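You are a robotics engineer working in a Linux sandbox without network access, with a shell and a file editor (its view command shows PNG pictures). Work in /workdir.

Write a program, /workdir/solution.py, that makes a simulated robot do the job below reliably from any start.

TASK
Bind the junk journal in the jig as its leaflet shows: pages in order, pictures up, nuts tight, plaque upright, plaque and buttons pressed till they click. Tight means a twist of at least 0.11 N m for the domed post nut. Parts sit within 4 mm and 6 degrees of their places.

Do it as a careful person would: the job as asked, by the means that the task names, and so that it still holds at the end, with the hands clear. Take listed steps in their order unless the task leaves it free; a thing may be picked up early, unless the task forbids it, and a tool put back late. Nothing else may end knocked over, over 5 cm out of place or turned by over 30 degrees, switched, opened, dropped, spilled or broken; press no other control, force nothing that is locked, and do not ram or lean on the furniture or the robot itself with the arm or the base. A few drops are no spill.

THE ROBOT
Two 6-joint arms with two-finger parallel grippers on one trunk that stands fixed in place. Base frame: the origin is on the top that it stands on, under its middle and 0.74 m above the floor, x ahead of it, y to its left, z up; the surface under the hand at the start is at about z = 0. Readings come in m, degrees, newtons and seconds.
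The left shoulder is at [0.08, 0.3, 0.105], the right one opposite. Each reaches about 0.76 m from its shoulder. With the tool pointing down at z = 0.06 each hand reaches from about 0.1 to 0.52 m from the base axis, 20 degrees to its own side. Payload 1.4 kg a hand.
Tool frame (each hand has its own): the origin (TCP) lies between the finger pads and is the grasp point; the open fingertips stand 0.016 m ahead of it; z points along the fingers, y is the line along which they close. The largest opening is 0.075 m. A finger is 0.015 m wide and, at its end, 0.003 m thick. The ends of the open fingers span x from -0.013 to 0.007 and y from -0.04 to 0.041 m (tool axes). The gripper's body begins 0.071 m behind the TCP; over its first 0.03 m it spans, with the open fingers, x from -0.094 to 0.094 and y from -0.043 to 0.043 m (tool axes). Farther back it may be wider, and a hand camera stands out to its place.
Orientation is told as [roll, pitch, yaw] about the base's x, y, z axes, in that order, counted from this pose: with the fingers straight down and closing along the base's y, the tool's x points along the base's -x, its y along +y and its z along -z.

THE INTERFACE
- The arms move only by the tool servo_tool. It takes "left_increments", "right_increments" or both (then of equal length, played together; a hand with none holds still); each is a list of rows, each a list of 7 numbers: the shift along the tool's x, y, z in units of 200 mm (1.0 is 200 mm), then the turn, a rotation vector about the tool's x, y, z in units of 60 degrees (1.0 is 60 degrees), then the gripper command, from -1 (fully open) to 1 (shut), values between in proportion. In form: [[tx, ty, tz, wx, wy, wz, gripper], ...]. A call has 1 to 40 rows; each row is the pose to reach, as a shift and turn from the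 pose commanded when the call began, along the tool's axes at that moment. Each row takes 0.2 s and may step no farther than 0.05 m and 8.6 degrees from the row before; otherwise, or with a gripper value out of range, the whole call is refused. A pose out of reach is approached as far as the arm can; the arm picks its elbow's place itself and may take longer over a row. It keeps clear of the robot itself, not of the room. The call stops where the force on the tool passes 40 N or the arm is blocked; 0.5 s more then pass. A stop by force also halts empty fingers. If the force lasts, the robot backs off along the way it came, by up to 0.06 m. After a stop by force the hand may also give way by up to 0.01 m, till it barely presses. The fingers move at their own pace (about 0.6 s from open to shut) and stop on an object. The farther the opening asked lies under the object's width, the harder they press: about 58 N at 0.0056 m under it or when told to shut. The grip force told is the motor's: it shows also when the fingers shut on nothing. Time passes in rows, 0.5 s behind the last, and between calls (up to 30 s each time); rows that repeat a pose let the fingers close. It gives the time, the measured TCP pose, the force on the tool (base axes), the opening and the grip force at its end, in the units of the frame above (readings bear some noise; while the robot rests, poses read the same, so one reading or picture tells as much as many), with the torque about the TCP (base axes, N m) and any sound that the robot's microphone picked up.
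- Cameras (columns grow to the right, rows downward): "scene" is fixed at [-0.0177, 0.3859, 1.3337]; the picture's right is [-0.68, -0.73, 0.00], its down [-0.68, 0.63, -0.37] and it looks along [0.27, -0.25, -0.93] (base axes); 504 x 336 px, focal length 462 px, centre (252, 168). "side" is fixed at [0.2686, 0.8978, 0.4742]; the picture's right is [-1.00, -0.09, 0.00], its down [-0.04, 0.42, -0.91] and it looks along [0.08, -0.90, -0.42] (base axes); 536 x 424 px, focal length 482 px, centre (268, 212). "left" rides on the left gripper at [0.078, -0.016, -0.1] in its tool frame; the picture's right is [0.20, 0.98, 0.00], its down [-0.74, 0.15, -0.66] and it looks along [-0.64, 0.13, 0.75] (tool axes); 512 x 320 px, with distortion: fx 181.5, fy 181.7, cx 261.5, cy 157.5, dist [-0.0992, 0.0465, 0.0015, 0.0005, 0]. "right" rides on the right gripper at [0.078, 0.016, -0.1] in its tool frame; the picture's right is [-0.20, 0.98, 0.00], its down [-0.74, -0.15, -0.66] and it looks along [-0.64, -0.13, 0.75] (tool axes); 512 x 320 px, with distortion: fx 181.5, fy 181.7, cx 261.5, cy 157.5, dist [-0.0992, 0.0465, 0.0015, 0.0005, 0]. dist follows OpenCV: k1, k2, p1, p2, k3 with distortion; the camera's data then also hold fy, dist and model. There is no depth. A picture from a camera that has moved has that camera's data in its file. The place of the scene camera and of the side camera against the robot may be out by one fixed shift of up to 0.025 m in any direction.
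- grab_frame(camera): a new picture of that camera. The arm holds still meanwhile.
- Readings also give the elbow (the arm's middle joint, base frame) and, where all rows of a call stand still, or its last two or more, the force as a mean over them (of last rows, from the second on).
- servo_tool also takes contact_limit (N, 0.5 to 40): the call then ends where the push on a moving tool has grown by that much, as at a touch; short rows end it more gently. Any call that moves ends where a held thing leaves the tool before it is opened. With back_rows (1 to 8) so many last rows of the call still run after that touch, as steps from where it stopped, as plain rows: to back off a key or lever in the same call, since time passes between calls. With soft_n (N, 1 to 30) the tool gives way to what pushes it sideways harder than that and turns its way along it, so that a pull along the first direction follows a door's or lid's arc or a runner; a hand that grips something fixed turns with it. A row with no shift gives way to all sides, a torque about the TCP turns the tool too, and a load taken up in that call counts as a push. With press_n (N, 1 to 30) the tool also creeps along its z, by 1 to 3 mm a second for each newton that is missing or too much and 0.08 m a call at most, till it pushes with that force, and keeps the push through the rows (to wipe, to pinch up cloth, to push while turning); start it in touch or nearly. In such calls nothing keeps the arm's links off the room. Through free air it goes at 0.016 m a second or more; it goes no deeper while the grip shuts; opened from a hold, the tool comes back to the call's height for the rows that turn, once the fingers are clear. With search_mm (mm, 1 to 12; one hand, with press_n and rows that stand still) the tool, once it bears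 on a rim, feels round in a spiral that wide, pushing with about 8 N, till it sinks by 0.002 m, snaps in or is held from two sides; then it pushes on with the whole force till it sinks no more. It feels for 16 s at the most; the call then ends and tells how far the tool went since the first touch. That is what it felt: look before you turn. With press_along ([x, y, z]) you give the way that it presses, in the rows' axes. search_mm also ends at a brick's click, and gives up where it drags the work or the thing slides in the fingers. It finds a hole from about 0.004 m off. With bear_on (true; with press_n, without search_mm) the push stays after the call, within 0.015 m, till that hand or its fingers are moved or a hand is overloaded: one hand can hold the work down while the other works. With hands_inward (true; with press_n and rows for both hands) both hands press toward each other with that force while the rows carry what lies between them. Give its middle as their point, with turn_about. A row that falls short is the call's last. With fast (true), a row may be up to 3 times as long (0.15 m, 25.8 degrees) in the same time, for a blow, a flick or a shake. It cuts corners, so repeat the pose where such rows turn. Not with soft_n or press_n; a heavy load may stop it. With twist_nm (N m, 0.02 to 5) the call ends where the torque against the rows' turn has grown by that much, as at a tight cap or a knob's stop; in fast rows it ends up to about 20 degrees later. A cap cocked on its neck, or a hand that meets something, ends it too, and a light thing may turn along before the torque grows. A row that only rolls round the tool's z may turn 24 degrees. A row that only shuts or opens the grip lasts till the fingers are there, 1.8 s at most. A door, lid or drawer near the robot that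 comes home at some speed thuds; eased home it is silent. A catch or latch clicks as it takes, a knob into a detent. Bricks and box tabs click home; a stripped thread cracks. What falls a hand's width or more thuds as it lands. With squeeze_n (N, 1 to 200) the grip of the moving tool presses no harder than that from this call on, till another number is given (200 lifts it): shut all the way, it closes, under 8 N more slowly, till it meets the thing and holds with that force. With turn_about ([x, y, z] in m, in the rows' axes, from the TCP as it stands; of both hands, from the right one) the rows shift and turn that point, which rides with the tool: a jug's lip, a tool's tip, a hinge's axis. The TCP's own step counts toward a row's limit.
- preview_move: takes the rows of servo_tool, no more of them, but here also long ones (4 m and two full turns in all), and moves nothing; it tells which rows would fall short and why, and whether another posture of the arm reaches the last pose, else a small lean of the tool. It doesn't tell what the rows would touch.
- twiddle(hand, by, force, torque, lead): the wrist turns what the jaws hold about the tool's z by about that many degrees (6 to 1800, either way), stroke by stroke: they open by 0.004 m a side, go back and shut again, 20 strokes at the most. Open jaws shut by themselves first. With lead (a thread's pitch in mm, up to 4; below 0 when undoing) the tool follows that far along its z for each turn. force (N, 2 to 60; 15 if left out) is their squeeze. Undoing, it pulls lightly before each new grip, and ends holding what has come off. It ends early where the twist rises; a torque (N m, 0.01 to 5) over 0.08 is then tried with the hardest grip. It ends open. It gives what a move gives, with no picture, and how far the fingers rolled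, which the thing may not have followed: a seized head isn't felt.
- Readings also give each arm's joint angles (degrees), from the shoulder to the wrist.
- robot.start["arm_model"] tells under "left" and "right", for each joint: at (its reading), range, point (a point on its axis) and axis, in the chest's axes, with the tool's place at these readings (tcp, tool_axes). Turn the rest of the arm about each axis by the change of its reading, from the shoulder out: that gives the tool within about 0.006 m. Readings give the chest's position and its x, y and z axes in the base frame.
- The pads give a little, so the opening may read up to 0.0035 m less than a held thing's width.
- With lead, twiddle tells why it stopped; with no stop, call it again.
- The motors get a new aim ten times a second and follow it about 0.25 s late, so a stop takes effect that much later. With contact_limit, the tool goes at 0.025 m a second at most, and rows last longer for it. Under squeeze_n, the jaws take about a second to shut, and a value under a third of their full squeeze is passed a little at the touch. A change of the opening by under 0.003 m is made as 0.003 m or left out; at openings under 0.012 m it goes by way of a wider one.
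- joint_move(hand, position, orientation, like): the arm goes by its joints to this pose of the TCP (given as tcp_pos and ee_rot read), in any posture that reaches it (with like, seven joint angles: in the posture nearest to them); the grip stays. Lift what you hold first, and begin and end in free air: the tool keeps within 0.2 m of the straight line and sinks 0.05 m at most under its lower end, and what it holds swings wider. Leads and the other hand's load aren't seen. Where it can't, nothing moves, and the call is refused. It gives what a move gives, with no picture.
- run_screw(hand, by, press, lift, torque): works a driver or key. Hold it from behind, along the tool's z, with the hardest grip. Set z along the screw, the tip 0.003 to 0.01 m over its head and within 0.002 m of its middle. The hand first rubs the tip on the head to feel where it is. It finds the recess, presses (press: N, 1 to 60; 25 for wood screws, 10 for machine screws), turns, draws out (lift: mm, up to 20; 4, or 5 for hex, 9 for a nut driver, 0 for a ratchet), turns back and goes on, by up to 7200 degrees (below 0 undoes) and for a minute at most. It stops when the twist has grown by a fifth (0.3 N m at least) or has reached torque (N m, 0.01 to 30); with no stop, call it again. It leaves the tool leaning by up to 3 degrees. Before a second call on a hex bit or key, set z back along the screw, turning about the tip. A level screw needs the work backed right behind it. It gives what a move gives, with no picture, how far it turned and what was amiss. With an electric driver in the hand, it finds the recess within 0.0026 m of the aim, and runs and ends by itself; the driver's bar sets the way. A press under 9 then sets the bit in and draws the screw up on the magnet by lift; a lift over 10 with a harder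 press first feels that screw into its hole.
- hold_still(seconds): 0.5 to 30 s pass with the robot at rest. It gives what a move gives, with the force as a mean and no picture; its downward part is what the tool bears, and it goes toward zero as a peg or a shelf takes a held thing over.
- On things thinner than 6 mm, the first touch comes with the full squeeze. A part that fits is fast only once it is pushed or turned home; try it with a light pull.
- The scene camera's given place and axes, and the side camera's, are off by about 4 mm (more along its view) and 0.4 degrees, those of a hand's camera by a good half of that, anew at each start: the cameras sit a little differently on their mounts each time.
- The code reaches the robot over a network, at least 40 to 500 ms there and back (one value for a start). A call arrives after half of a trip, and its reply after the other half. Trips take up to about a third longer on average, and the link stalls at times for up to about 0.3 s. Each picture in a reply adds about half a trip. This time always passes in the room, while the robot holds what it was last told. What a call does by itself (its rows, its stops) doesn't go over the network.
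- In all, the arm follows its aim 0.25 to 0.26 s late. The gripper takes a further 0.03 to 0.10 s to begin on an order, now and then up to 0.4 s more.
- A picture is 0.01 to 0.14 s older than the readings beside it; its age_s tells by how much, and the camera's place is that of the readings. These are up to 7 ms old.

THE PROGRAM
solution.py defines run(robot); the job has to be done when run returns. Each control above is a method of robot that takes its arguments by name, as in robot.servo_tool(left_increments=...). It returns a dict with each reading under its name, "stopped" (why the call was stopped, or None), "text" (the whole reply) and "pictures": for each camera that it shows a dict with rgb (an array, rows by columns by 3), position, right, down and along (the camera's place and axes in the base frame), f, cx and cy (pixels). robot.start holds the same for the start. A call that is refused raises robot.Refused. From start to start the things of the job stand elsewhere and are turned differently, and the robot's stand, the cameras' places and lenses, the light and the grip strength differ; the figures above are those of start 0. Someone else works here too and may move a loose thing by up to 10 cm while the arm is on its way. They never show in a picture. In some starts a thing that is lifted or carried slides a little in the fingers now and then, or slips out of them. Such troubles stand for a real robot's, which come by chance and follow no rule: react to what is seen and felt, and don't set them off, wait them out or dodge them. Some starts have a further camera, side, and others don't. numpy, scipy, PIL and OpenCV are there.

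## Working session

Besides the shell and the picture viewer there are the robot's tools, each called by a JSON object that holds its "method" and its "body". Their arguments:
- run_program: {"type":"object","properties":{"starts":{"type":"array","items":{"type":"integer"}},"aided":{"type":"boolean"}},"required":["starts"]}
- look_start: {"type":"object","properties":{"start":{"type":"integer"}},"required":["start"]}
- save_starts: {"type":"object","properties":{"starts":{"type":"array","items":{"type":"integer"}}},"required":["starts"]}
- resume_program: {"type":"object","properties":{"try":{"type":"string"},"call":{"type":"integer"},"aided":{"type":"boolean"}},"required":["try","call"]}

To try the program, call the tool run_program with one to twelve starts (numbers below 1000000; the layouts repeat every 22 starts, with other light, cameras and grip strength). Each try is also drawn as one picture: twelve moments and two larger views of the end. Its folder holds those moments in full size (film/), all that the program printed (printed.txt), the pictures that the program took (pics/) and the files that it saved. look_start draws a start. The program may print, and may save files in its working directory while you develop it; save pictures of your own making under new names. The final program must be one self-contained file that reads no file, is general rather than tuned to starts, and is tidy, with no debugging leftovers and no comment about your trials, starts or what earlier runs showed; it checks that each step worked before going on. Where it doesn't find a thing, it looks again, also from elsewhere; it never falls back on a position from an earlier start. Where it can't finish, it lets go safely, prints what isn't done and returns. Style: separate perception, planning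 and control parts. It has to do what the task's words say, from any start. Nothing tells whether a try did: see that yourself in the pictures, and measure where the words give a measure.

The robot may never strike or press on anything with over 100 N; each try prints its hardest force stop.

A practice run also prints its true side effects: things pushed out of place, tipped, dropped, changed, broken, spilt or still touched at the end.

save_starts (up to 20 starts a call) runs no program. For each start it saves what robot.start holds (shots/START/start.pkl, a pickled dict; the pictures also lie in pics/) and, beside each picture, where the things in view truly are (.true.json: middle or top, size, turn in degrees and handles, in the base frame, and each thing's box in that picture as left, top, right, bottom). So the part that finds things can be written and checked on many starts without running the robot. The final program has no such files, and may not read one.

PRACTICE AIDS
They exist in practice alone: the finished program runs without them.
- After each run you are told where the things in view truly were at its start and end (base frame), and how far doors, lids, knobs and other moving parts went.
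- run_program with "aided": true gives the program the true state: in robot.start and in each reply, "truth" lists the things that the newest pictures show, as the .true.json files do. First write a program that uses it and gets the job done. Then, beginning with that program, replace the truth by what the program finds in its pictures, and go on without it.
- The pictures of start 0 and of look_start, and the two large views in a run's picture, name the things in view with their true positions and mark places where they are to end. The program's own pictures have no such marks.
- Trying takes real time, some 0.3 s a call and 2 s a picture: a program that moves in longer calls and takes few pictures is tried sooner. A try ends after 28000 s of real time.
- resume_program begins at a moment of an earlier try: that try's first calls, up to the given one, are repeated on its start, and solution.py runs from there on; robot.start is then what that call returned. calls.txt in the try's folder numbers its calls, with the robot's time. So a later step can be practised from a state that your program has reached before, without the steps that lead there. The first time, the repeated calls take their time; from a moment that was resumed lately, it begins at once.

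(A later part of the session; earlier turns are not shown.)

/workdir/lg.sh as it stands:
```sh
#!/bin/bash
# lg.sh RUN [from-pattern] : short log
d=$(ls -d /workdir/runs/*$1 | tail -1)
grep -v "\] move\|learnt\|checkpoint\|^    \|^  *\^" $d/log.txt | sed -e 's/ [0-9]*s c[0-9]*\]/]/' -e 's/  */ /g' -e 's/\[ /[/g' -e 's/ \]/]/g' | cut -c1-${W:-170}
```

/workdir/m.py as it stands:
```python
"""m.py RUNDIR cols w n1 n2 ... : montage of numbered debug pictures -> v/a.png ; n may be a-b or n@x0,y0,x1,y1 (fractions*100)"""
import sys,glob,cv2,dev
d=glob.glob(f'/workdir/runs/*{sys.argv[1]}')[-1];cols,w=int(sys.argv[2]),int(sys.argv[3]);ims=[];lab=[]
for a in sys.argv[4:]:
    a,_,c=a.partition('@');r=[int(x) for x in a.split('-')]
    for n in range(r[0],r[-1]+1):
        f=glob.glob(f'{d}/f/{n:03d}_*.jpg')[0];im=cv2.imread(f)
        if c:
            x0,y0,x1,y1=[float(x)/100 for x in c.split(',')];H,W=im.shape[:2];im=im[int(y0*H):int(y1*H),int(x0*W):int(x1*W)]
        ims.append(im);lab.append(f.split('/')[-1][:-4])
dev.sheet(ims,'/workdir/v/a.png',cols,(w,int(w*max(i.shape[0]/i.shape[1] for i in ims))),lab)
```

View /workdir/v/a.png

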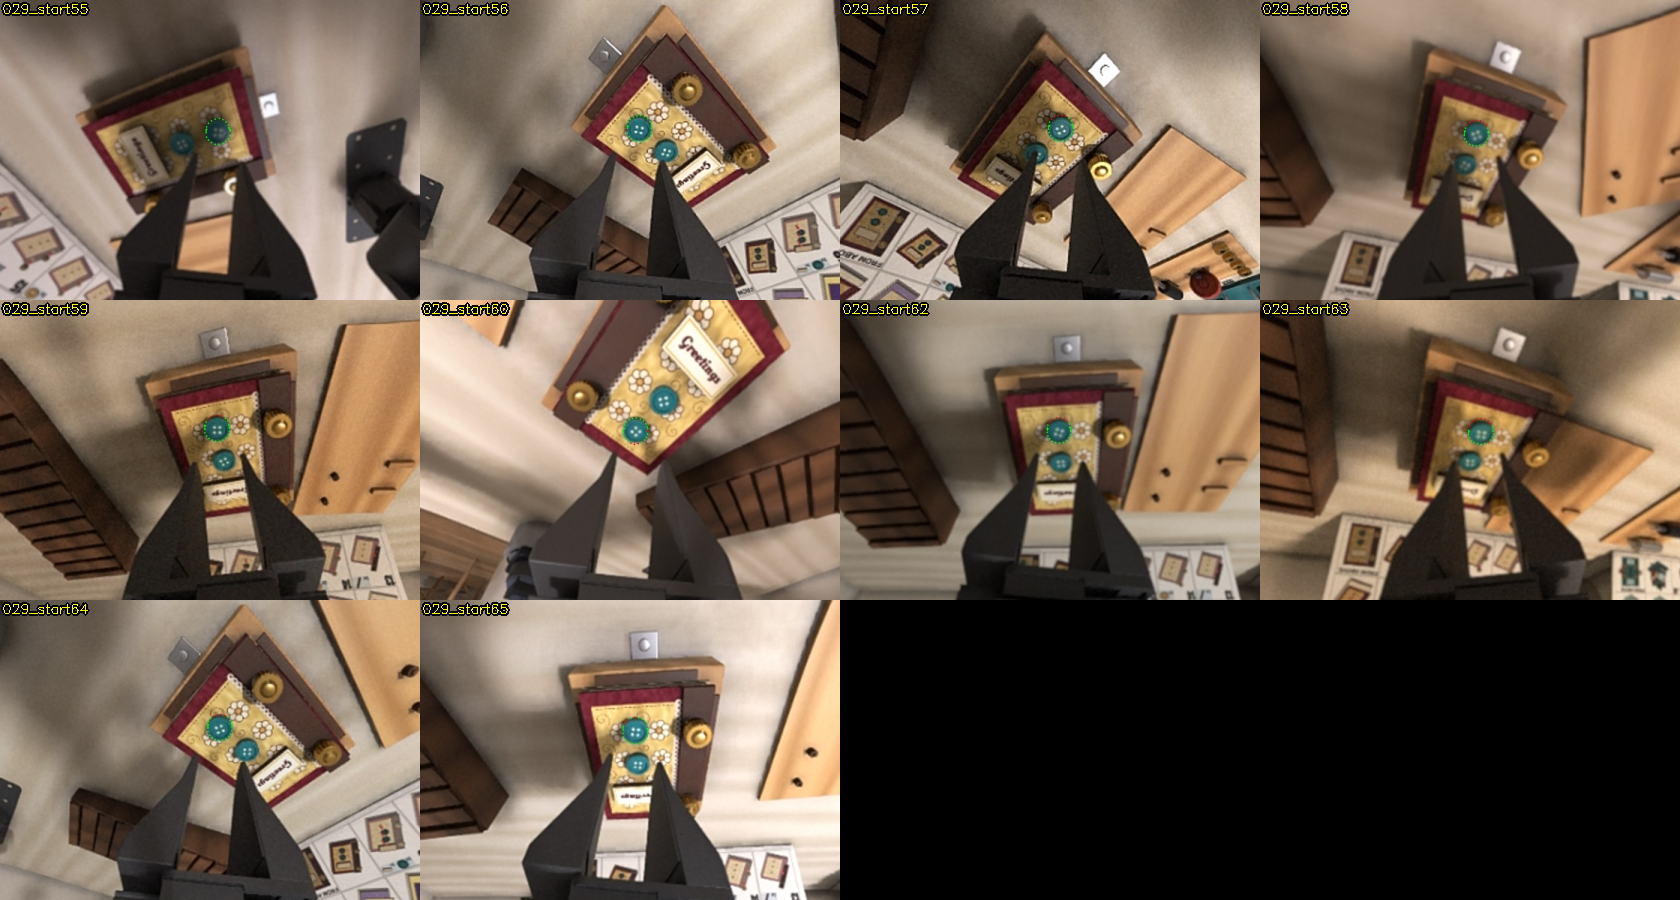

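View /workdir/v/b.png

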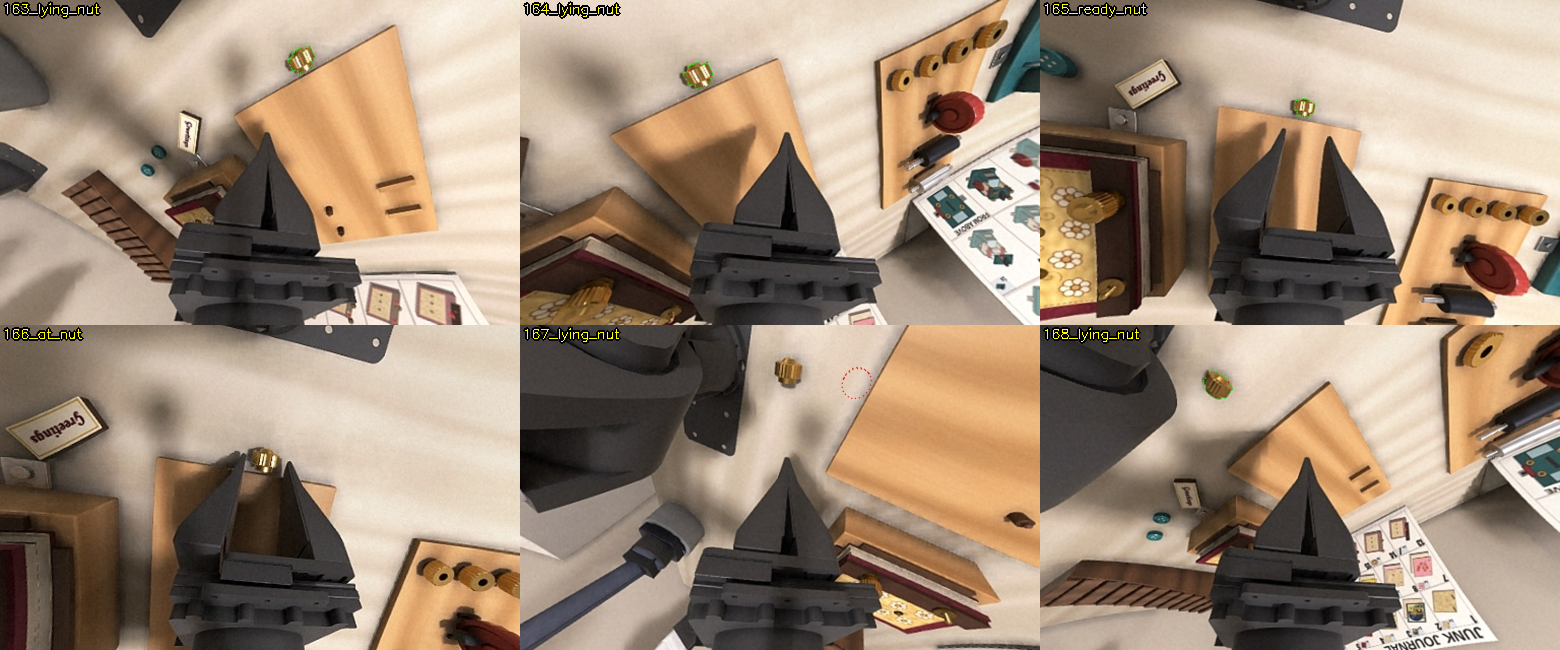

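```bash
cd /workdir; for s in 57 59 62 64; do echo "=== $s"; W=190 ./lg.sh 029_start$s | grep -v "stroke" | grep -B9 -A3 AGAIN | cut -c1-190; done
```

```text
=== 57
[925] #204 at_plaque [0.0734 1.6235 1.6697]
[926] gripped 0.023 52.600
[932] #205 down_plaque [0.0186 -1.7376 -1.2291]
[937] #206 lying_plaque match 0.76/74 d [1.5 0.3 0.1] [0. 0. -3.] 0 [181.4 -52.7 0.1]
[937] grasp plaque left True tip [0. -0.3479 1.5243] tool z [0.1 -0.1 -0.99]
[941] #207 ready_plaque match 0.26/75 d [4.1 -0.4 0.] [0. 0. 1.3]
[944] touch gap 0.820 rise 0.481 short [0.0635 0.5605 -3.9824]
[946] #208 at_plaque [0.6735 -0.015 -0.3257]
[947] gripped 0.000 41.000
[947] AGAIN the fingers missed the plaque 
[952] #209 lying_plaque match 0.08/74 d [2.9 0.8 0.] [0. 0. -5.6] 0 [181.9 -51.3 0.]
[955] #210 lying_plaque match 0.02/56 d [0.1 0. 0.] [0. 0. -0.1] 0 [324.4 265.2 8.]
[958] #211 survey 915
=== 59
[833] #173 jig match 0.45/374 d [-0.5 -1.4 0.9] [-0.8 0.1 -0.3]
[833] #174 held_plaque match 0.37/75 d [0.3 0.4 -0.] [0. 0. -0.1] tilt 0.802 [0.37, 0.37] mid 0.355 0.407
[834] rim -2.352 [2.9, 0.5, 7.2]
[835] peck [0. 0. 0.] [0.1 -0.5 -2.2] [1.0, 1.5, 6.2]
[836] pushed 12 [0.3 -0.4 -1.2] [-2.3, 0.5, 11.7] [0.14, -0.14, 0.01] ['heard: snap']
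[840] #175 home_plaque match 0.42/66 d [-0.9 -0.3 -0.1] [0. 0. -0.1]
[842] #176 lying_button match 0.54/21 d [-1.4 3.5 0.] [0. 0. 0.] 0 [520.1 36.4 0.]
[842] grasp button right True tip [-0.3864 -0.1035 4.1928] tool z [0.48 0.13 -0.87]
[846] #177 ready_button match 0.13/25 d [0.2 -1.8 -0.] [0. 0. 0.]
[846] AGAIN the button isn't where it was 
[851] #178 lying_button match 0.50/22 d [-1.3 3.9 0.] [0. 0. 0.] 0 [520.2 35.3 0.]
[851] grasp button right True tip [-0.2 -0.3464 4.1928] tool z [0.25 0.43 -0.87]
[855] #179 ready_button match 0.22/26 d [0.8 0. 0.] [0. 0. 0.]
--
[887] #185 jig match 0.38/508 d [-0.9 1.3 0.5] [0.1 0.2 -0.2]
[887] #186 held_button match 0.24/29 d [0. -0. 0.] [0.1 -0. -0.] tilt 2.450 [0.24, 0.28] mid -0.327 0.327
[888] rim -0.571 [-1.9, -0.5, 7.0]
[889] peck [0. 0. 0.] [1.9 0.5 -1.9] [-4.2, -0.2, 7.2]
[890] pushed 12 [-1.5 -1.1 -2.6] [0.5, 1.4, 14.6] [-0.05, -0.18, -0.05] []
[891] pushed 19 [-4.9 -2.1 -6.1] [0.0, -0.6, 19.7] [-0.04, -0.31, -0.01] []
[892] pushed 26 [-5.1 -2.5 -6.4] [-1.6, -0.3, 22.8] [0.0, -0.4, -0.01] []
[893] pushed 32 [-5.1 -2.5 -6.4] [-0.9, 0.2, 22.2] [-0.03, -0.37, -0.06] []
[894] pushed 38 [-5.1 -2.5 -6.4] [-1.1, -0.3, 23.2] [-0.04, -0.39, -0.03] []
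[897] AGAIN the button doesn't go on 
[902] #187 down_button [-0.816 -0.0416 -3.2831]
[907] #188 lying_button match 0.42/29 d [0.2 3.2 0.] [0. 0. 0.] 0 [196.2 55.6 0.]
[907] grasp button right True tip [0. 0. 1.5] tool z [0. 0. -1.]
=== 62
[307] holes [-0.1 -1.3 75.8 -0.1 -1.5 76.4]
[310] #75 held_pink match 0.58/152 d [-0.7 -1. 0.7] [-0.1 -0.1 -0.2]
[310] holes [-1. -1.4 76.1 -1. -2.1 76.6]
[313] #76 held_pink match 0.58/154 d [-0.3 -0.2 0.6] [-0.1 -0.1 -0.1]
[313] holes [-0.3 -0.1 74.6 -0.3 -0.5 75.3]
[315] #77 held_pink match 0.55/147 d [-0. -1. 0.8] [-0.1 0. 0.]
[315] holes [-0.2 -0.1 63.9 -0.2 0.1 63.9]
[321] push short [-4.5 2.8 -13.1]
[323] #78 laid match 0.47/141 d [-0.6 0.8 0.7] [-0. 0.1 0.1] pink [-0.6 0.7 50.3 -0.6 0.8 50.2]
[323] AGAIN the pink sheet doesn't lie flat on the stack 
[327] push short [-2.3 -0.1 -3.1]
[329] #79 laid match 0.47/141 d [-0.4 0.7 0.7] [-0. 0.1 0.1] pink [-0.5 0.6 50.3 -0.5 0.8 50.2]
[332] #80 rack match 0.51/326 d [-0.2 1.5 0.6] [0.3 0.3 -0.1]
--
[681] rim -1.646 [1.8, -1.4, 7.9]
[682] peck [0. 0. 0.] [0.7 -1.3 -3.] [2.9, -0.7, 8.2]
[727] #168 home_nut match 0.22/25 d [0. 0.1 0.] [0. 0. 0.]
[731] #169 lying_nut match 0.52/27 d [0.4 0.6 0.] [0. 0. 0.] 0 [190.7 81.3 0.]
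[731] grasp nut left True tip [0. 0. 2.75] tool z [0. 0. -1.]
[734] #170 ready_nut match 0.44/25 d [1.1 -0.2 0.] [0. 0. 0.]
[737] touch gap 2.764 rise -0.220 short [1.1948 -0.4761 -3.2785]
[739] #171 at_nut [0.3106 -0.8393 0.4213]
[740] gripped 0.019 52.400
[742] AGAIN the left arm was stopped: stopped in row 6 (left hand): the held thing left the tool; the commanded pose is now the measured one 
[748] #172 survey 964
[750] #173 survey 516
[752] #174 survey 261
=== 64
[253] holes [3.3 0.3 102.1 3.3 0.4 102.4]
[256] #59 held_green match 0.53/300 d [0. -0.1 1.] [-0.1 0. -0.1]
[256] holes [-0.6 0.1 75.2 -0.6 0. 74.8]
[258] #60 held_green match 0.47/282 d [-0.2 -0. 1.] [-0.2 0.1 -0.1]
[258] holes [0.3 0. 64.5 0.3 -0.1 64.1]
[264] push short [0.6 0.6 -2.1]
[266] #61 laid match 0.44/272 d [-0.4 0.5 0.7] [-0. 0. 0.1] green [-0.5 0.5 48.2 -0.5 0.6 48.1]
[271] #62 rack match 0.67/417 d [2. 0.6 2.4] [-0.4 0.2 0.4]
[271] #63 slot match 0.22/96 d [-0. -0. -10.5] [-0. 8.6 0.] 1
[271] AGAIN the ledger sheet isn't where it was 
[276] #64 findrack match 0.44/505 d [1. 2.1 0.7] [0.1 0.2 0.5] {1: 6.0, 2: 6.0, 3: 6.0, 5: 6.0, 7: 6.0, 8: 6.0, 10: 6.0}
[280] #65 rack match 0.66/466 d [-0.4 -2.1 3.9] [-0.5 0.4 -0.2]
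[280] #66 slot match 0.61/61 d [0. -0.1 -0.] [0. 0.2 -0.] 1
```

```bash
cd /workdir; python m.py 029_start57 4 420 202-209; cp v/a.png v/b.png;  python m.py 029_start59 4 420 176-179 184-187; W=190 ./lg.sh 029_start57 | grep -v stroke | grep -A40 "#200" | head -60
```

```text
[866] #200 held_nut match 0.39/25 d [0.7 0.3 0.] [0. -0. 0.] tilt 0.694 [0.39, 0.4] mid -0.630 -0.763
[867] rim -1.281 [4.0, -1.7, 7.7]
[868] peck [0. 0. 0.] [1.4 0.1 -2.7] [1.7, -0.9, 4.9]
[913] #201 home_nut match 0.36/25 d [-0.5 -0.4 -0.] [0. 0. 0.]
[915] #202 lying_plaque match 0.72/66 d [1.3 0.5 0.] [0. 0. 0.2] 0 [453.7 -90.1 0.]
[915] grasp plaque right False tip [0. -0.3479 1.5243] tool z [0.05 0.13 -0.99]
[920] #203 ready_plaque match 0.40/75 d [-1.2 -0.6 0.] [0. 0. 0.2]
[923] touch gap 0.794 rise 0.947 short [1.5638 -1.3008 -4.4498]
[925] #204 at_plaque [0.0734 1.6235 1.6697]
[926] gripped 0.023 52.600
[932] #205 down_plaque [0.0186 -1.7376 -1.2291]
[937] #206 lying_plaque match 0.76/74 d [1.5 0.3 0.1] [0. 0. -3.] 0 [181.4 -52.7 0.1]
[937] grasp plaque left True tip [0. -0.3479 1.5243] tool z [0.1 -0.1 -0.99]
[941] #207 ready_plaque match 0.26/75 d [4.1 -0.4 0.] [0. 0. 1.3]
[944] touch gap 0.820 rise 0.481 short [0.0635 0.5605 -3.9824]
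[946] #208 at_plaque [0.6735 -0.015 -0.3257]
[947] gripped 0.000 41.000
[947] AGAIN the fingers missed the plaque 
[952] #209 lying_plaque match 0.08/74 d [2.9 0.8 0.] [0. 0. -5.6] 0 [181.9 -51.3 0.]
[955] #210 lying_plaque match 0.02/56 d [0.1 0. 0.] [0. 0. -0.1] 0 [324.4 265.2 8.]
[958] #211 survey 915
[961] #212 survey 568
[963] #213 survey 379
[965] #214 survey 142
[968] #215 survey 45
[970] #216 survey 30
[972] #217 survey 20
[974] #218 survey 14
[974] hints [('button', 2.5, [0.101, 0.207]), ('plaque', 1.0, [0.041, 0.255]), ('button', 2.5, [-0.124, 0.192]), ('plaque', 1.3, [-0.095, -0.104])]
[976] #219 lying_plaque match 0.80/66 d [0. 0.4 0.1] [0. 0. 3.8] 0 [231.3 -82.3 0.1]
[976] grasp plaque right True tip [0. 0.4386 2.5655] tool z [-0.2 0.21 -0.96]
[979] #220 ready_plaque match 0.56/62 d [-0.1 0.1 0.] [0. 0. -0.1]
[982] touch gap 0.979 rise 0.009 short [0.5458 -0.1752 -3.5133]
[984] #221 at_plaque [0.5291 -0.4277 -0.1876]
[985] gripped 0.023 52.500
[989] #222 jig match 0.37/544 d [-1.1 1.4 1.1] [0.4 -0.3 0.5]
[989] #223 held_plaque match 0.27/68 d [0. 0.6 0.3] [0.3 0. -0.1] tilt 0.064 [0.27, 0.26] mid 0.024 0.017
[990] rim -1.439 [3.3, 2.6, 5.5]
[991] peck [0. 0. 0.] [0.7 0.7 -2.3] [1.5, 1.7, 5.3]
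[992] pushed 12 [-1.6 0. -2.3] [0.1, 0.4, 13.2] [-0.04, 0.0, 0.12] ['heard: snap']
[996] #224 home_plaque match 0.26/75 d [0.4 0.5 0.2] [0. 0. 0.1]
```

View /workdir/v/b.png

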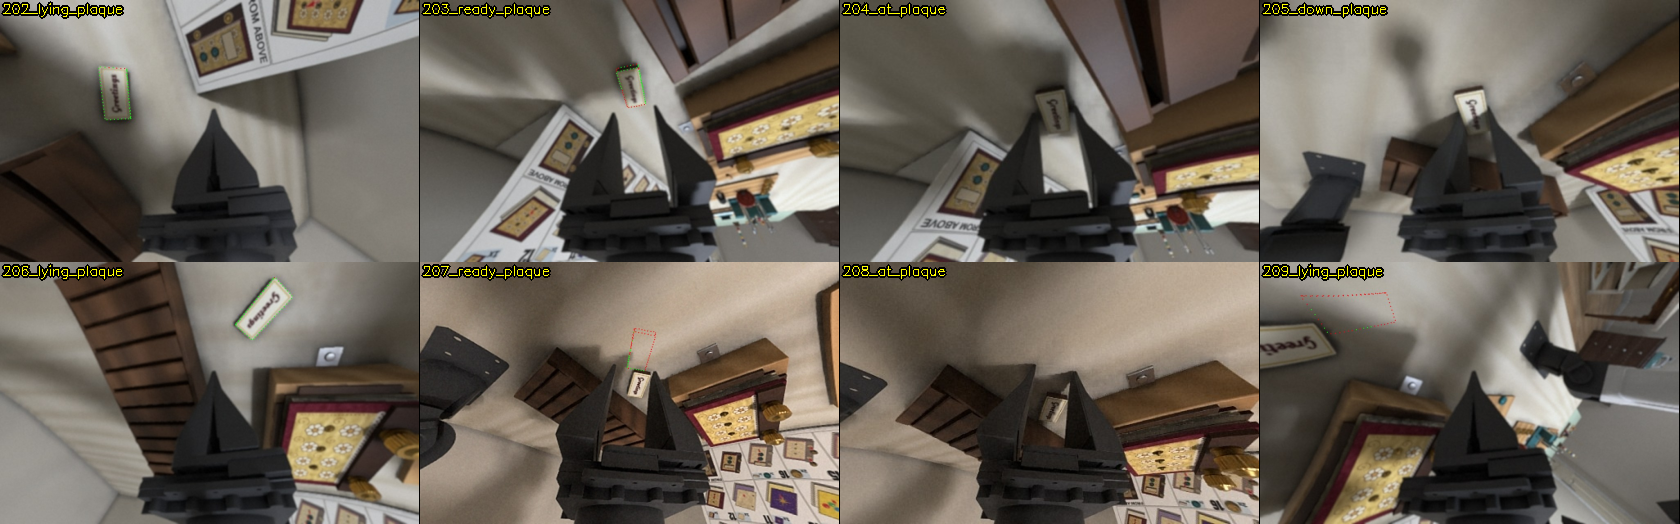

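View /workdir/v/a.png

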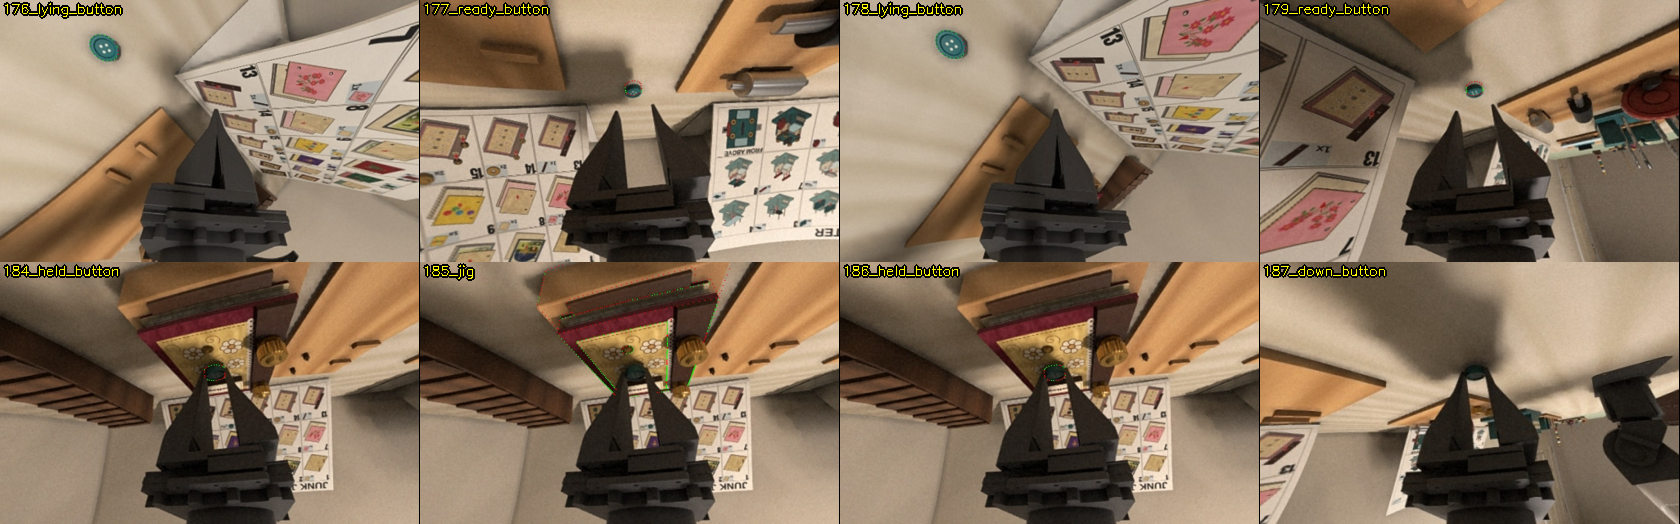

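```bash
cd /workdir; cat src/d_planning.py; cat src/c_things_small.py
```

```text
# =============================================================================
# Planning: collision model and paths
# =============================================================================

FINGER_BALLS = np.array([
    [0.000, 0.000, 0.011, 0.005], [-0.007, 0.000, 0.010, 0.005], [0.001, 0.000, -0.003, 0.006],
    [-0.014, 0.000, -0.004, 0.006], [0.000, 0.001, -0.017, 0.007], [-0.023, 0.001, -0.015, 0.007],
    [-0.002, 0.004, -0.032, 0.009], [-0.020, 0.004, -0.032, 0.009], [-0.038, 0.003, -0.029, 0.009],
    [-0.058, 0.006, -0.043, 0.011], [-0.006, 0.011, -0.051, 0.014], [-0.032, 0.011, -0.051, 0.014],
    [-0.083, 0.008, -0.051, 0.013]])
TIP_BALLS = np.array([[x, radius, z, radius] for z, radius, back in ((0.0145, 0.0015, -0.0065), (0.008, 0.002, -0.0125),
                                                                     (0.0, 0.0022, -0.019), (-0.009, 0.0025, -0.028))
                      for x in np.linspace(back, 0.007 - radius, 4)])
BODY_BALLS = np.array(
    [[x, y, -0.083, 0.019] for x in (-0.075, -0.04, -0.005) for y in (-0.024, 0.024)]
    + [[-0.044, 0, -0.11, 0.032], [-0.044, 0, -0.14, 0.031], [-0.044, 0, -0.17, 0.033], [-0.083, 0, -0.105, 0.018],
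       [0.0, 0, -0.122, 0.011], [0.027, 0, -0.12, 0.011], [0.054, 0, -0.117, 0.012]])
WRIST_BALLS = np.array([[0, 0, 0, 0.04], [0.037, 0, 0.02, 0.035], [WRIST_LINK, 0, 0.068, 0.042]])
FOREARM_BALLS = np.array([[x, 0, 0.06, 0.034] for x in np.linspace(0, 0.21, 6)] + [[0, 0, 0.02, 0.05]])
UPPER_ARM_BALLS = np.array([[0, 0, z, 0.038] for z in np.linspace(0, 0.22, 6)])
NO_BALLS = np.zeros((0, 4))


def hand_balls(hand, opening):
    """Balls (x, y, z, radius) that cover a hand, in its tool frame; the fingers come first."""
    finger = FINGER_BALLS + [0, opening / 2, 0, 0]
    camera = [[0.086, 0.016 * MIRROR[hand], -0.11, 0.019]]
    return np.vstack([finger, finger * [1, -1, 1, 1], BODY_BALLS, camera])


def fine_hand_balls(hand, *openings):
    """The same with the fingertips as slender as they are, at each of the openings."""
    fingers = np.vstack([TIP_BALLS + [0, opening / 2, 0, 0] for opening in openings])
    rest = hand_balls(hand, max(openings))
    return np.vstack([fingers, fingers * [1, -1, 1, 1], rest[rest[:, 2] < -0.01]])


def placed(T, balls):
    """Balls carried by the pose or poses T."""
    centres = balls[:, :3] @ np.swapaxes(T[..., :3, :3], -1, -2) + T[..., None, :3, 3]
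    return np.concatenate([centres, np.broadcast_to(balls[:, 3:], centres.shape[:-1] + (1,))], -1)


def ball_gap(a, b):
    """Least gap between two sets of balls, per leading index."""
    square = (a[..., :3] ** 2).sum(-1)[..., :, None] + (b[..., :3] ** 2).sum(-1)[..., None, :] \
        - 2 * a[..., :3] @ np.swapaxes(b[..., :3], -1, -2)
    return (np.sqrt(np.maximum(square, 0)) - a[..., :, None, 3] - b[..., None, :, 3]).min((-1, -2))


class Box:
    """An obstacle: pose of its middle and its half sizes."""

    def __init__(self, T, half):
        self.T, self.half = T, np.asarray(half, float)

    def gap(self, balls):
        d = np.abs((balls[..., :3] - self.T[:3, 3]) @ self.T[:3, :3]) - self.half
        outside = np.sqrt((np.maximum(d, 0) ** 2).sum(-1))
        return (outside + np.minimum(d.max(-1), 0) - balls[..., 3]).min(-1)


def arm_balls(model, q, carried):
    """Balls of the hand (with its load) and wrist, of the forearm, and of the upper arm with the foot."""
    upper, fore, wrist, tool = model.links(q)
    foot = placed(model.foot, np.array([[*arm_base(model.hand)[:2], z, 0.04] for z in (0.02, 0.06)]))
    inner = placed(upper, UPPER_ARM_BALLS)
    inner = np.concatenate([inner, np.broadcast_to(foot, inner.shape[:-2] + foot.shape)], -2)
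    return np.concatenate([placed(tool, carried), placed(wrist, WRIST_BALLS)], -2), placed(fore, FOREARM_BALLS), inner


class Space:
    """The room in which one arm moves: boxes, the other arm, and the arm itself."""

    def __init__(self, model, carried, boxes, other_balls=None):
        self.model, self.carried, self.boxes, self.other_balls = model, carried, boxes, other_balls

    def gaps(self, q):
        """Clearance (m) to each obstacle for postures q (n, 6), as an array (n, obstacles)."""
        outer, fore, inner = arm_balls(self.model, np.nan_to_num(q), self.carried)
        moving = np.concatenate([outer, fore, inner[..., 2:len(UPPER_ARM_BALLS), :]], -2)
        gaps = [box.gap(moving) for box in self.boxes]
        gaps.append(ball_gap(outer, inner) - 0.016)
        gaps.append(ball_gap(outer[..., :len(self.carried), :], fore[..., :-3, :]))
        if self.other_balls is not None:
            gaps.append(ball_gap(moving, self.other_balls))
        return np.stack(gaps, -1)

    def clearance(self, q):
        return np.where(joint_room(q) > 0, self.gaps(q).min(-1), -1.0)

    def route(self, start, goal, margin=0.025):
        """Postures that lead from start to goal; the margin shrinks only as far as the two ends demand."""
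        ends = np.array([start, goal])
        end_gaps, end_tools = self.gaps(ends) - 0.002, self.model.tool(ends)

        def free(q):
            tools = self.model.tool(q)
            need = np.full((len(q), end_gaps.shape[1]), margin)
            for gap, tool in zip(end_gaps, end_tools):
                away = np.linalg.norm(tools[:, :3, 3] - tool[:3, 3], axis=1)
                need = np.minimum(need, gap + 0.2 * np.maximum(away - 0.02, 0)[:, None])
            return (self.gaps(q) >= need).all(1) & (joint_room(q) > min(2, joint_room(ends).min() - 1))

        def leg(a, b):
            steps = int(np.abs((b - a) * [1, 1, 1, 0.7, 0.6, 0.4]).max() / 1.5) + 2
            return a + (b - a) * np.linspace(0, 1, steps)[1:, None]

        def open_between(a, b):
            q = leg(a, b)
            return free(q[len(q) // 2::6]).all() and free(q).all()

        way = [start, goal] if open_between(start, goal) else self.grow_trees(start, goal, leg, free)
        short, i = [way[0]], 0
        while i < len(way) - 1:
            i = next(j for j in range(len(way) - 1, i, -1) if j == i + 1 or open_between(way[i], way[j]))
            short.append(way[i])
        return short

    def paced(self, way):
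        """One posture for each row along the way; the rows are short where things are near."""
        q = np.vstack([way[0]] + [np.linspace(a, b, int(np.abs(b - a).max()) + 2)[1:] for a, b in zip(way, way[1:])])
        tools = self.model.tool(q)
        steps = inverse(tools[:-1]) @ tools[1:]
        shift, angle = np.linalg.norm(steps[:, :3, 3], axis=1), np.linalg.norm(rotation_vector(steps[:, :3, :3]), axis=1)
        longest = np.clip(0.6 * ndimage.minimum_filter1d(self.gaps(q[1:]).min(1), 7), 0.009, 0.045)
        cost = np.max([(shift + 0.08 * angle) / longest, shift / 0.035, np.degrees(angle) / 6,
                       np.abs(np.diff(q, axis=0)).max(1) / 9], axis=0)
        total = np.r_[0, np.cumsum(cost + 1e-9)]
        marks = np.r_[np.linspace(0, total[-1], int(total[-1]) + 2)[1:-1], total[-1] - min(0.2, total[-1] / 4), total[-1]]
        return np.stack([np.interp(marks, total, column) for column in q.T], 1)

    def grow_trees(self, start, goal, leg, free):
        """Two random trees, grown from both ends till they meet."""
        rng = np.random.default_rng(0)
        trees = [([start], [-1]), ([goal], [-1])]
        low, high = JOINT_RANGE[:, 0] + [60, 30, 25, 5, 8, 4], JOINT_RANGE[:, 1] - [80, 40, 15, 3, 8, 4]

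        def extend(tree, target):
            nodes, parents = tree
            near = int(np.argmin(np.linalg.norm((np.array(nodes) - target) * [1, 1, 1, 0.6, 0.5, 0.3], axis=1)))
            q = leg(nodes[near], target)
            good = free(q)
            count = len(q) if good.all() else int(np.argmin(good)) - 1
            if count > 0:
                nodes.append(q[count - 1])
                parents.append(near)
            return count > 0, count == len(q)

        def branch(tree):
            nodes, parents = tree
            way, i = [], len(nodes) - 1
            while i >= 0:
                way.append(nodes[i])
                i = parents[i]
            return way

        for n in range(1200):
            a, b = trees[n % 2], trees[1 - n % 2]
            centre = a[0][rng.integers(len(a[0]))] if n % 3 else start + (goal - start) * rng.random()
            spread = min(8 + n / 2, 40) * np.array([0.7, 1, 1, 1, 1, 0.8])
            if extend(a, np.clip(centre + rng.normal(size=6) * spread, low, high))[0] and extend(b, a[0][-1])[1]:
                return branch(trees[0])[::-1] + branch(trees[1])[1:]
        raise Trouble(f"no free way for the {self.model.hand} arm")


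def straight_way(model, start, T, step):
    """Postures that take the tool straight from where it is at `start` to T."""
    origin = model.tool(start)
    d = difference(origin, T)
    count = int(max(norm(d[:3]) / step, norm(d[3:]) / min(8 * step, 0.1))) + 1
    return model.joints(np.array([origin @ nudge(d * n / count) for n in range(1, count + 1)]))
# =============================================================================
# Perception: the small parts, and all that is known of the bench
# =============================================================================

SEARCH_AREA = np.array([[-0.26, 0.215], [-0.22, 0.345]])
TRAY_SIZE = np.array([0.24, 0.15, 0.008])
TRAY_SEATS = [("strip", (0.045, 0.045, 0.016)), ("washer", (0.085, -0.035, 0.017)), ("washer", (0.04, -0.035, 0.017))]
PART_SIZES = {"strip": (0.142, 0.022, 0.004), "washer": (0.018, 0.018, 0.002), "nut": (0.02, 0.02, 0.0175),
              "button": (0.02, 0.02, 0.007), "plaque": (0.024, 0.052, 0.008)}
LOOKS = {"strip": "strip", "washer": "brass", "nut": "brass", "button": "button", "plaque": "plaque"}
PART_MATCH = 0.17
PART_COUNTS = {"strip": 1, "brass": 4, "button": 2, "plaque": 1}

# How dark the plaque's face is, by the millimetre, as it looks when upright.
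GREETINGS = np.array([[float(c) for c in row] for row in """
10000000000000000000000000000000000000000000011
10000000000000000000000000000000000000000000011
10000112110000000000000000111000000000000000011
10001234321000000000000111232100000000000000001
10012354432110000000111233343100100111111100001
10013553332222222222222576443222221233222211001
10014642123555555545655797664466643566656531001
10014653235677888789875786676688966888878741001
10013665556655798679864686676788866889878842001
10012478755543576456643565565666654799766631001
10001368633321233223322233333333322477533211001
10001466421110111111110111111111111465211100001
10001243210000000000000000000000001232100000001
10000111100000000000000000000000000111000000001
10000000000000000000000000000000000000000000001
10000000000000000000000000000000000000000000001
11000000000000000000000000000000000000000001111
""".split()], np.float32)[::-1, ::-1]


class Part(NamedTuple):
    """A small part and the pose of the middle of its underside."""
    kind: str
    T: np.ndarray


class Hint(NamedTuple):
    """Something on the table that looks like a part: what it looks like, how much so, and how good the view was."""
    look: str
    strength: float
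    T: np.ndarray
    quality: float


def part_shape(kind):
    size = PART_SIZES[kind]
    middle = size[2] / 2 * Z
    if kind == "strip":
        return [Block(middle, size, (80, 55, 48))] + [Round((x, 0, size[2]), 0.0057, 2e-5, UNKNOWN) for x in POSTS[:, 0]]
    if kind == "washer":
        return [Round(middle, size[0], size[2], (150, 120, 50), by_hue=True), Round(2 * middle, 0.0058, 2e-5, UNKNOWN)]
    if kind == "nut":
        return [Round(z * Z, diameter, height, (160, 115, 45), by_hue=True)
                for z, diameter, height in ((0.009, 0.02, 0.009), (0.00225, 0.013, 0.0045), (0.0148, 0.0085, 0.0026))]
    if kind == "button":
        return [Round(middle, size[0], size[2], (25, 100, 105), by_hue=True)]
    return [Block(middle, size, (75, 45, 35), (215, 205, 185))]


def part_middle(part):
    return apply(part.T, PART_SIZES[part.kind][2] / 2 * Z)


def tilt_of(T):
    """Degrees by which the z axis is off the vertical."""
    return float(np.degrees(np.arccos(np.clip(T[2, 2], -1, 1))))


def tray_shape():
    return [Block(TRAY_SIZE[2] / 2 * Z, TRAY_SIZE, (205, 145, 85), by_hue=True)]


class Bench:
    """What is known of the things on the table."""

    def __init__(self, jig):
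        self.jig, self.rack, self.tray = jig, None, None
        self.leans = dict.fromkeys(range(len(SLOTS)), LEAN)
        self.laid, self.mounted, self.hints = [], [], []

    def without_last(self):  #DBG
        b = __import__("copy").copy(self); b.mounted = b.mounted[:-1]; return b  #DBG
    def sheet_in(self, slot):
        return self.rack @ slot_pose(slot, self.leans[slot])

    def solids(self):
        """Poses and shapes of the jig, the rack and the parts on the journal."""
        rack = [] if self.rack is None else [(self.rack, rack_shape(self.leans))]
        return [(self.jig, jig_shape(self.laid)), *rack, *((part.T, part_shape(part.kind)) for part in self.mounted)]

    def ground(self, points):
        """Height of what lies flat under the points: the table, the tray or the jig's clamps."""
        x, y = np.abs(np.moveaxis(apply(inverse(self.jig), points), -1, 0))[:2]
        on_tray = (np.abs(apply(inverse(self.tray), points)[..., :2]) < TRAY_SIZE[:2] / 2).all(-1)
        return np.maximum(TRAY_SIZE[2] * on_tray, 0.004 * ((x < 0.105) & (y < 0.011)))

    def forget(self, look, point, radius=0.013):
        self.hints = [hint for hint in self.hints if hint.look != look or norm((hint.T[:3, 3] - point)[:2]) > radius]

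    def expect(self, part):
        """Notes that a part is known to lie there."""
        self.forget(LOOKS[part.kind], part_middle(part))
        self.hints.append(Hint(LOOKS[part.kind], 5.0, level(pose(part_middle(part), part.T[:3, :3]), part.T[2, 3] + 0.008), 9.0))

    def take_in(self, view):
        """Takes over the hints of a view, wherever it shows the table about as well as the earlier views did."""
        round_about = 0.011 * np.array([X, Y, -X, -Y]) + 0.003 * Z
        self.hints = [hint for hint in self.hints if view_quality(view, self, hint.T[:3, 3] + round_about).min() < 0.7 * hint.quality]
        self.hints += [new for new in spot_parts(view, self)
                       if all(old.look != new.look or norm((old.T - new.T)[:2, 3]) > 0.013 for old in self.hints)]

    def tray_parts(self):
        return [Part(kind, self.tray @ pose(seat)) for kind, seat in TRAY_SEATS]

    def likely_hints(self):
        """The strongest hints, as many of each look as there are parts still to be mounted."""
        left = Counter(PART_COUNTS) - Counter(LOOKS[part.kind] for part in self.mounted)
        ranked = sorted((hint for hint in self.hints if hint.strength > 1.3), key=lambda hint: -hint.strength)
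        return [hint for look, count in left.items() for hint in [hint for hint in ranked if hint.look == look][:count]]


def find_bench(view):
    """The bench as a picture of the whole scene shows it, or None if the jig or the rack isn't seen well."""
    jig = find_on_table(view, jig_shape(), ((0.15, 0.45), (-0.36, 0.24)), [0], 3)
    note("scene jig", jig.T[:3, 3], jig.match)  #DBG
    if jig is None or jig.match < GOOD_MATCH - 0.03:
        return None
    x, y = jig.T[:2, 3]
    bench = Bench(flat_pose((x, y, 0), 0))
    rack = find_on_table(view, rack_shape(bench.leans), ((x - 0.1, x + 0.19), (y - 0.3, y - 0.16)), range(-30, 31, 6), 6)
    show(rack, "scene_rack", rack.T[:3, 3] * 1e3, yaw_of(rack.T))  #DBG
    if rack is None or rack.match < GOOD_MATCH - 0.03:
        return None
    bench.rack = level(rack.T)
    return bench


def blobs(measure, valid, points, step, threshold):
    """Places where a measure stands out from its surroundings over the size of a small part, and by how many thresholds."""
    weight = valid.astype(np.float32)
    centre, surround = (cv2.GaussianBlur(measure * weight, (0, 0), s / step) / (cv2.GaussianBlur(weight, (0, 0), s / step) + 0.02)
                        for s in (0.004, 0.016))
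    rise = (centre - surround) * valid / threshold
    peaks = (rise == ndimage.maximum_filter(rise, int(0.02 / step))) & (rise > 1)
    return [(strength, pose(point)) for strength, point in zip(rise[peaks], points[peaks])]


def lettering(light, valid, points, step):
    """Poses at which the brightness of a plan looks roughly like the plaque's word."""
    size = int(0.052 / step) | 1
    light = cv2.GaussianBlur(light, (0, 0), 0.0008 / step) - cv2.GaussianBlur(light, (0, 0), 0.012 / step)
    best, yaws = np.zeros_like(light), np.zeros_like(light)
    for yaw in range(0, 360, 8):
        M = cv2.getRotationMatrix2D(np.array(GREETINGS.shape[::-1]) / 2 - 0.5, yaw, 0.001 / step)
        M[:, 2] += size // 2 + 0.5 - np.array(GREETINGS.shape[::-1]) / 2
        inside = np.float32(cv2.warpAffine(np.ones_like(GREETINGS), M, (size, size)) > 0.99)
        word = -cv2.warpAffine(GREETINGS, M, (size, size))
        word = (word - word[inside > 0].mean()) * inside
        mean, square = (cv2.filter2D(image, -1, inside / inside.sum()) for image in (light, light ** 2))
        score = cv2.filter2D(light, -1, word / norm(word)) / np.sqrt((np.abs(square - mean ** 2) + 0.001) * inside.sum())
        yaws[score > best] = yaw
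        best = np.maximum(best, score)
    best *= ndimage.minimum_filter(valid, int(0.016 / step))
    peaks = (best == ndimage.maximum_filter(best, int(0.04 / step))) & (best > 0.6)
    return [flat_pose(point, yaw) for point, yaw in zip(points[peaks], yaws[peaks])]


def word_match(view, face):
    """How well the plaque's word is seen on the x-y plane of `face`, leaving out all that a plain stripe would show too."""
    def detail(image):
        image = image - image.mean(-1, keepdims=True)
        return image - image.mean(-2, keepdims=True)

    light = cv2.GaussianBlur(tones(view.plan(face, (0.0101, 0.0261), 0.001)[0])[..., 0], (0, 0), 0.7)
    seen, word = detail(np.lib.stride_tricks.sliding_window_view(light, GREETINGS.shape)), -detail(GREETINGS)
    return float(((seen * word).sum((-1, -2)) / norm(word) / np.sqrt((seen ** 2 + 1e-4).sum((-1, -2)))).max())


def read_plaque(view, face):
    """How well the word is seen, in thresholds, and the pose of the face turned so that the word reads right."""
    match, face = max(((word_match(view, face @ flat_pose((0, 0, 0), yaw)), face @ flat_pose((0, 0, 0), yaw)) for yaw in (0, 180)),
                      key=lambda found: found[0])
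    return match / 0.6, face


def view_quality(view, bench, points):
    """How well the view shows these points near the table: 0 if hidden, 1 from 0.3 m straight above."""
    clear = cast(view.eye, points.reshape(-1, 3), bench.solids(), UNKNOWN)[1].reshape(points.shape[:-1]) > 1.0
    distance = np.linalg.norm(points - view.eye, axis=-1)
    return (clear & view.shows(points)) * 0.3 * (view.eye[2] - points[..., 2]) ** 2 / distance ** 3


def spot_parts(view, bench, step=0.0015):
    """Hints of brass, of buttons and of the plaque on the table round the jig."""
    image, _, points = view.plan(bench.jig @ pose((*SEARCH_AREA.mean(1), 0.01)), np.ptp(SEARCH_AREA, axis=1) / 2, step)
    valid = view_quality(view, bench, points) > 0.3
    if not valid.any():
        return []
    light, warmth, green = np.moveaxis(tones(image), -1, 0)
    found = {"brass": blobs((green - 0.05 * warmth) * (warmth > 0), valid, points, step, 0.06),
             "button": blobs(green - warmth, valid, points, step, 0.35),
             "plaque": [read_plaque(view, face) for face in lettering(light, valid, points, step)]}
    hints = []
    for look, places in found.items():
        for strength, T in (place for place in places if place[0] > 1):
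            ray = view.eye - T[:3, 3]
            raised = shifted(T, ray / ray[2] * bench.ground(T[:3, 3]))
            hints.append(Hint(look, strength, raised, float(view_quality(view, bench, T[None, :3, 3])[0])))
    return hints


def spot_strip(view, bench, near):
    """Hints of the strip on the table round a point."""
    fit = find_on_table(view, part_shape("strip"), [(middle - 0.14, middle + 0.14) for middle in near[:2]], range(0, 180, 6), 6)
    return [Hint("strip", 1 + fit.match, level(fit.T, 0.008), 9.0)] if fit and fit.match > PART_MATCH else []


def resting(bench, kind, T):
    """The pose in which a part rests upright with its middle over T, or leans on an edge there."""
    size, foot = np.array(PART_SIZES[kind]), np.array(list(itertools.product(np.linspace(-1, 1, 9), repeat=2)))
    if size[0] == size[1]:
        foot = foot[np.linalg.norm(foot, axis=1) <= 1]
    foot = np.c_[foot * (0.005 if kind == "nut" else size[:2] / 2 - 0.0015), np.zeros(len(foot))]
    heights = bench.ground(apply(level(T), foot))
    if kind == "nut" or np.ptp(heights) == 0:
        return level(T, heights.max())
    height, *slope = linprog([1, 0, 0], -np.c_[np.ones(len(foot)), foot[:, :2]], -heights, bounds=[(0, 1), (-1, 1), (-1, 1)]).x
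    R = rotation(np.cross(Z, [-slope[0], -slope[1], 1]) * np.sinc(np.arctan(norm(slope)) / np.pi) ** -1 / norm([*slope, 1]))
    return level(T, height + size[2] / 2) @ pose(R=R) @ pose(-size[2] / 2 * Z)


def stances(bench, kind, T):
    """The poses that a part may have if its middle is over T."""
    for seat in bench.tray_parts():
        if seat.kind == kind and norm((seat.T - T)[:2, 3]) < 0.008:
            return [level(T, seat.T[2, 3])]
    upright = resting(bench, kind, T)
    if kind != "nut":
        return [upright]
    lying = [flat_pose(0.01 * Z, yaw) @ pose(R=turn(Y, 90)) @ pose(-0.009 * Z) for yaw in range(0, 360, 30)]
    return [upright] + [level(T, float(bench.ground(T[:3, 3]))) @ side for side in lying]


def surroundings(bench):
    return [*bench.solids(), (bench.tray, tray_shape())]


def refit_part(view, bench, part, shift, rise, tilt, yaw, tries=300):
    """Fits a lying part, given the doubts about its place, its height, its tilt and its yaw."""
    middle = PART_SIZES[part.kind][2] / 2 * Z
    yaw = 0 if PART_SIZES[part.kind][0] == PART_SIZES[part.kind][1] and tilt_of(part.T) < 1 else yaw
    loose = freedoms((shift, shift, rise), (tilt, tilt, yaw), part.T[:3, :3].T, middle)
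    return Fit([view], part_shape(part.kind), part.T, loose, surroundings(bench), TABLE).search(tries, pixels=2.5)


def find_tray(view, bench):
    x, y = bench.jig[:2, 3]
    return find_on_table(view, tray_shape(), ((x - 0.15, x + 0.15), (y + 0.13, y + 0.28)), range(-42, 55, 6), 8)


def has_hole(view, washer):
    """Whether the middle of a round brass part is darker and less yellow than its rim, as it is on a washer."""
    face = washer @ pose(PART_SIZES["washer"][2] * Z)
    image, _, points = view.plan(face, (0.008, 0.008), 0.0005)
    radius = np.linalg.norm(points - face[:3, 3], axis=-1)
    light, _, green = tones(image)[radius < 0.002].mean(0) - np.median(tones(image)[np.abs(radius - 0.0065) < 0.001], axis=0)
    return light < 0 and green < -0.065


def knurl_evidence(view, nut):
    """Above 0 where the stripes that a nut shows when it lies on its side run along the axis of this pose."""
    middle = part_middle(Part("nut", nut))
    facing = unit(view.eye - middle)
    across = unit(np.cross(nut[:3, 2], facing))
    image, _, points = view.plan(pose(middle, np.stack([across, np.cross(facing, across), facing], 1)), (0.008, 0.008), 0.0005)
    a, b = (slope[np.linalg.norm(points - middle, axis=-1) < 0.007] for slope in np.gradient(tones(image)[..., 0]))
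    weight = 1 / (np.hypot(a, b) + 0.02)
    return float(weight @ (a * a - b * b) / (weight @ (a * a + b * b) + 1e-9)) - 0.33


def locate_lying(view, bench, kind, T):
    """The best fit of a part of that kind whose middle is near T."""
    fits = []
    for stance in stances(bench, kind, T):
        leans = kind != "nut" and tilt_of(stance) > 1
        fits.append(refit_part(view, bench, Part(kind, stance), 0.003, 0.002 if leans else 0.0005, 6 * leans, 8))
    return max(fits, key=lambda fit: fit.match + (0.25 * knurl_evidence(view, fit.T) if tilt_of(fit.T) > 70 else 0))


def identify(view, bench, kind, T):
    """The part of that kind which the view shows near T, or None."""
    fit = locate_lying(view, bench, kind, T)
    show(fit, "lying_" + kind, round(tilt_of(fit.T)), fit.T[:3, 3] * 1e3)  #DBG
    part = Part(kind, fit.T)
    if fit.match < PART_MATCH:
        return None
    if LOOKS[kind] == "brass":
        washer = fit if kind == "washer" else locate_lying(view, bench, "washer", T)
        return part if (washer.match > PART_MATCH and has_hole(view, washer.T)) == (kind == "washer") else None
    if kind == "plaque":
        face = pose(PART_SIZES[kind][2] * Z)
        strength, top = read_plaque(view, part.T @ face)
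        return Part(kind, top @ inverse(face)) if strength > 1.2 else None
    return part


def locate_in_hand(view, bench, part, tool, slip=0.0015):
    """Fits a held part, which may lie otherwise between the pads than thought, or have slid."""
    middle = PART_SIZES[part.kind][2] / 2 * Z
    loose = freedoms((slip + 0.0005, 0.0015, slip / 2), (0.5, 1200 * slip, 0 if part.kind in ("nut", "washer", "button") else 0.7),
                     part.T[:3, :3].T @ tool[:3, :3], middle)
    return Fit([view], part_shape(part.kind), part.T, loose, surroundings(bench)).search(600, pixels=2.5)
```

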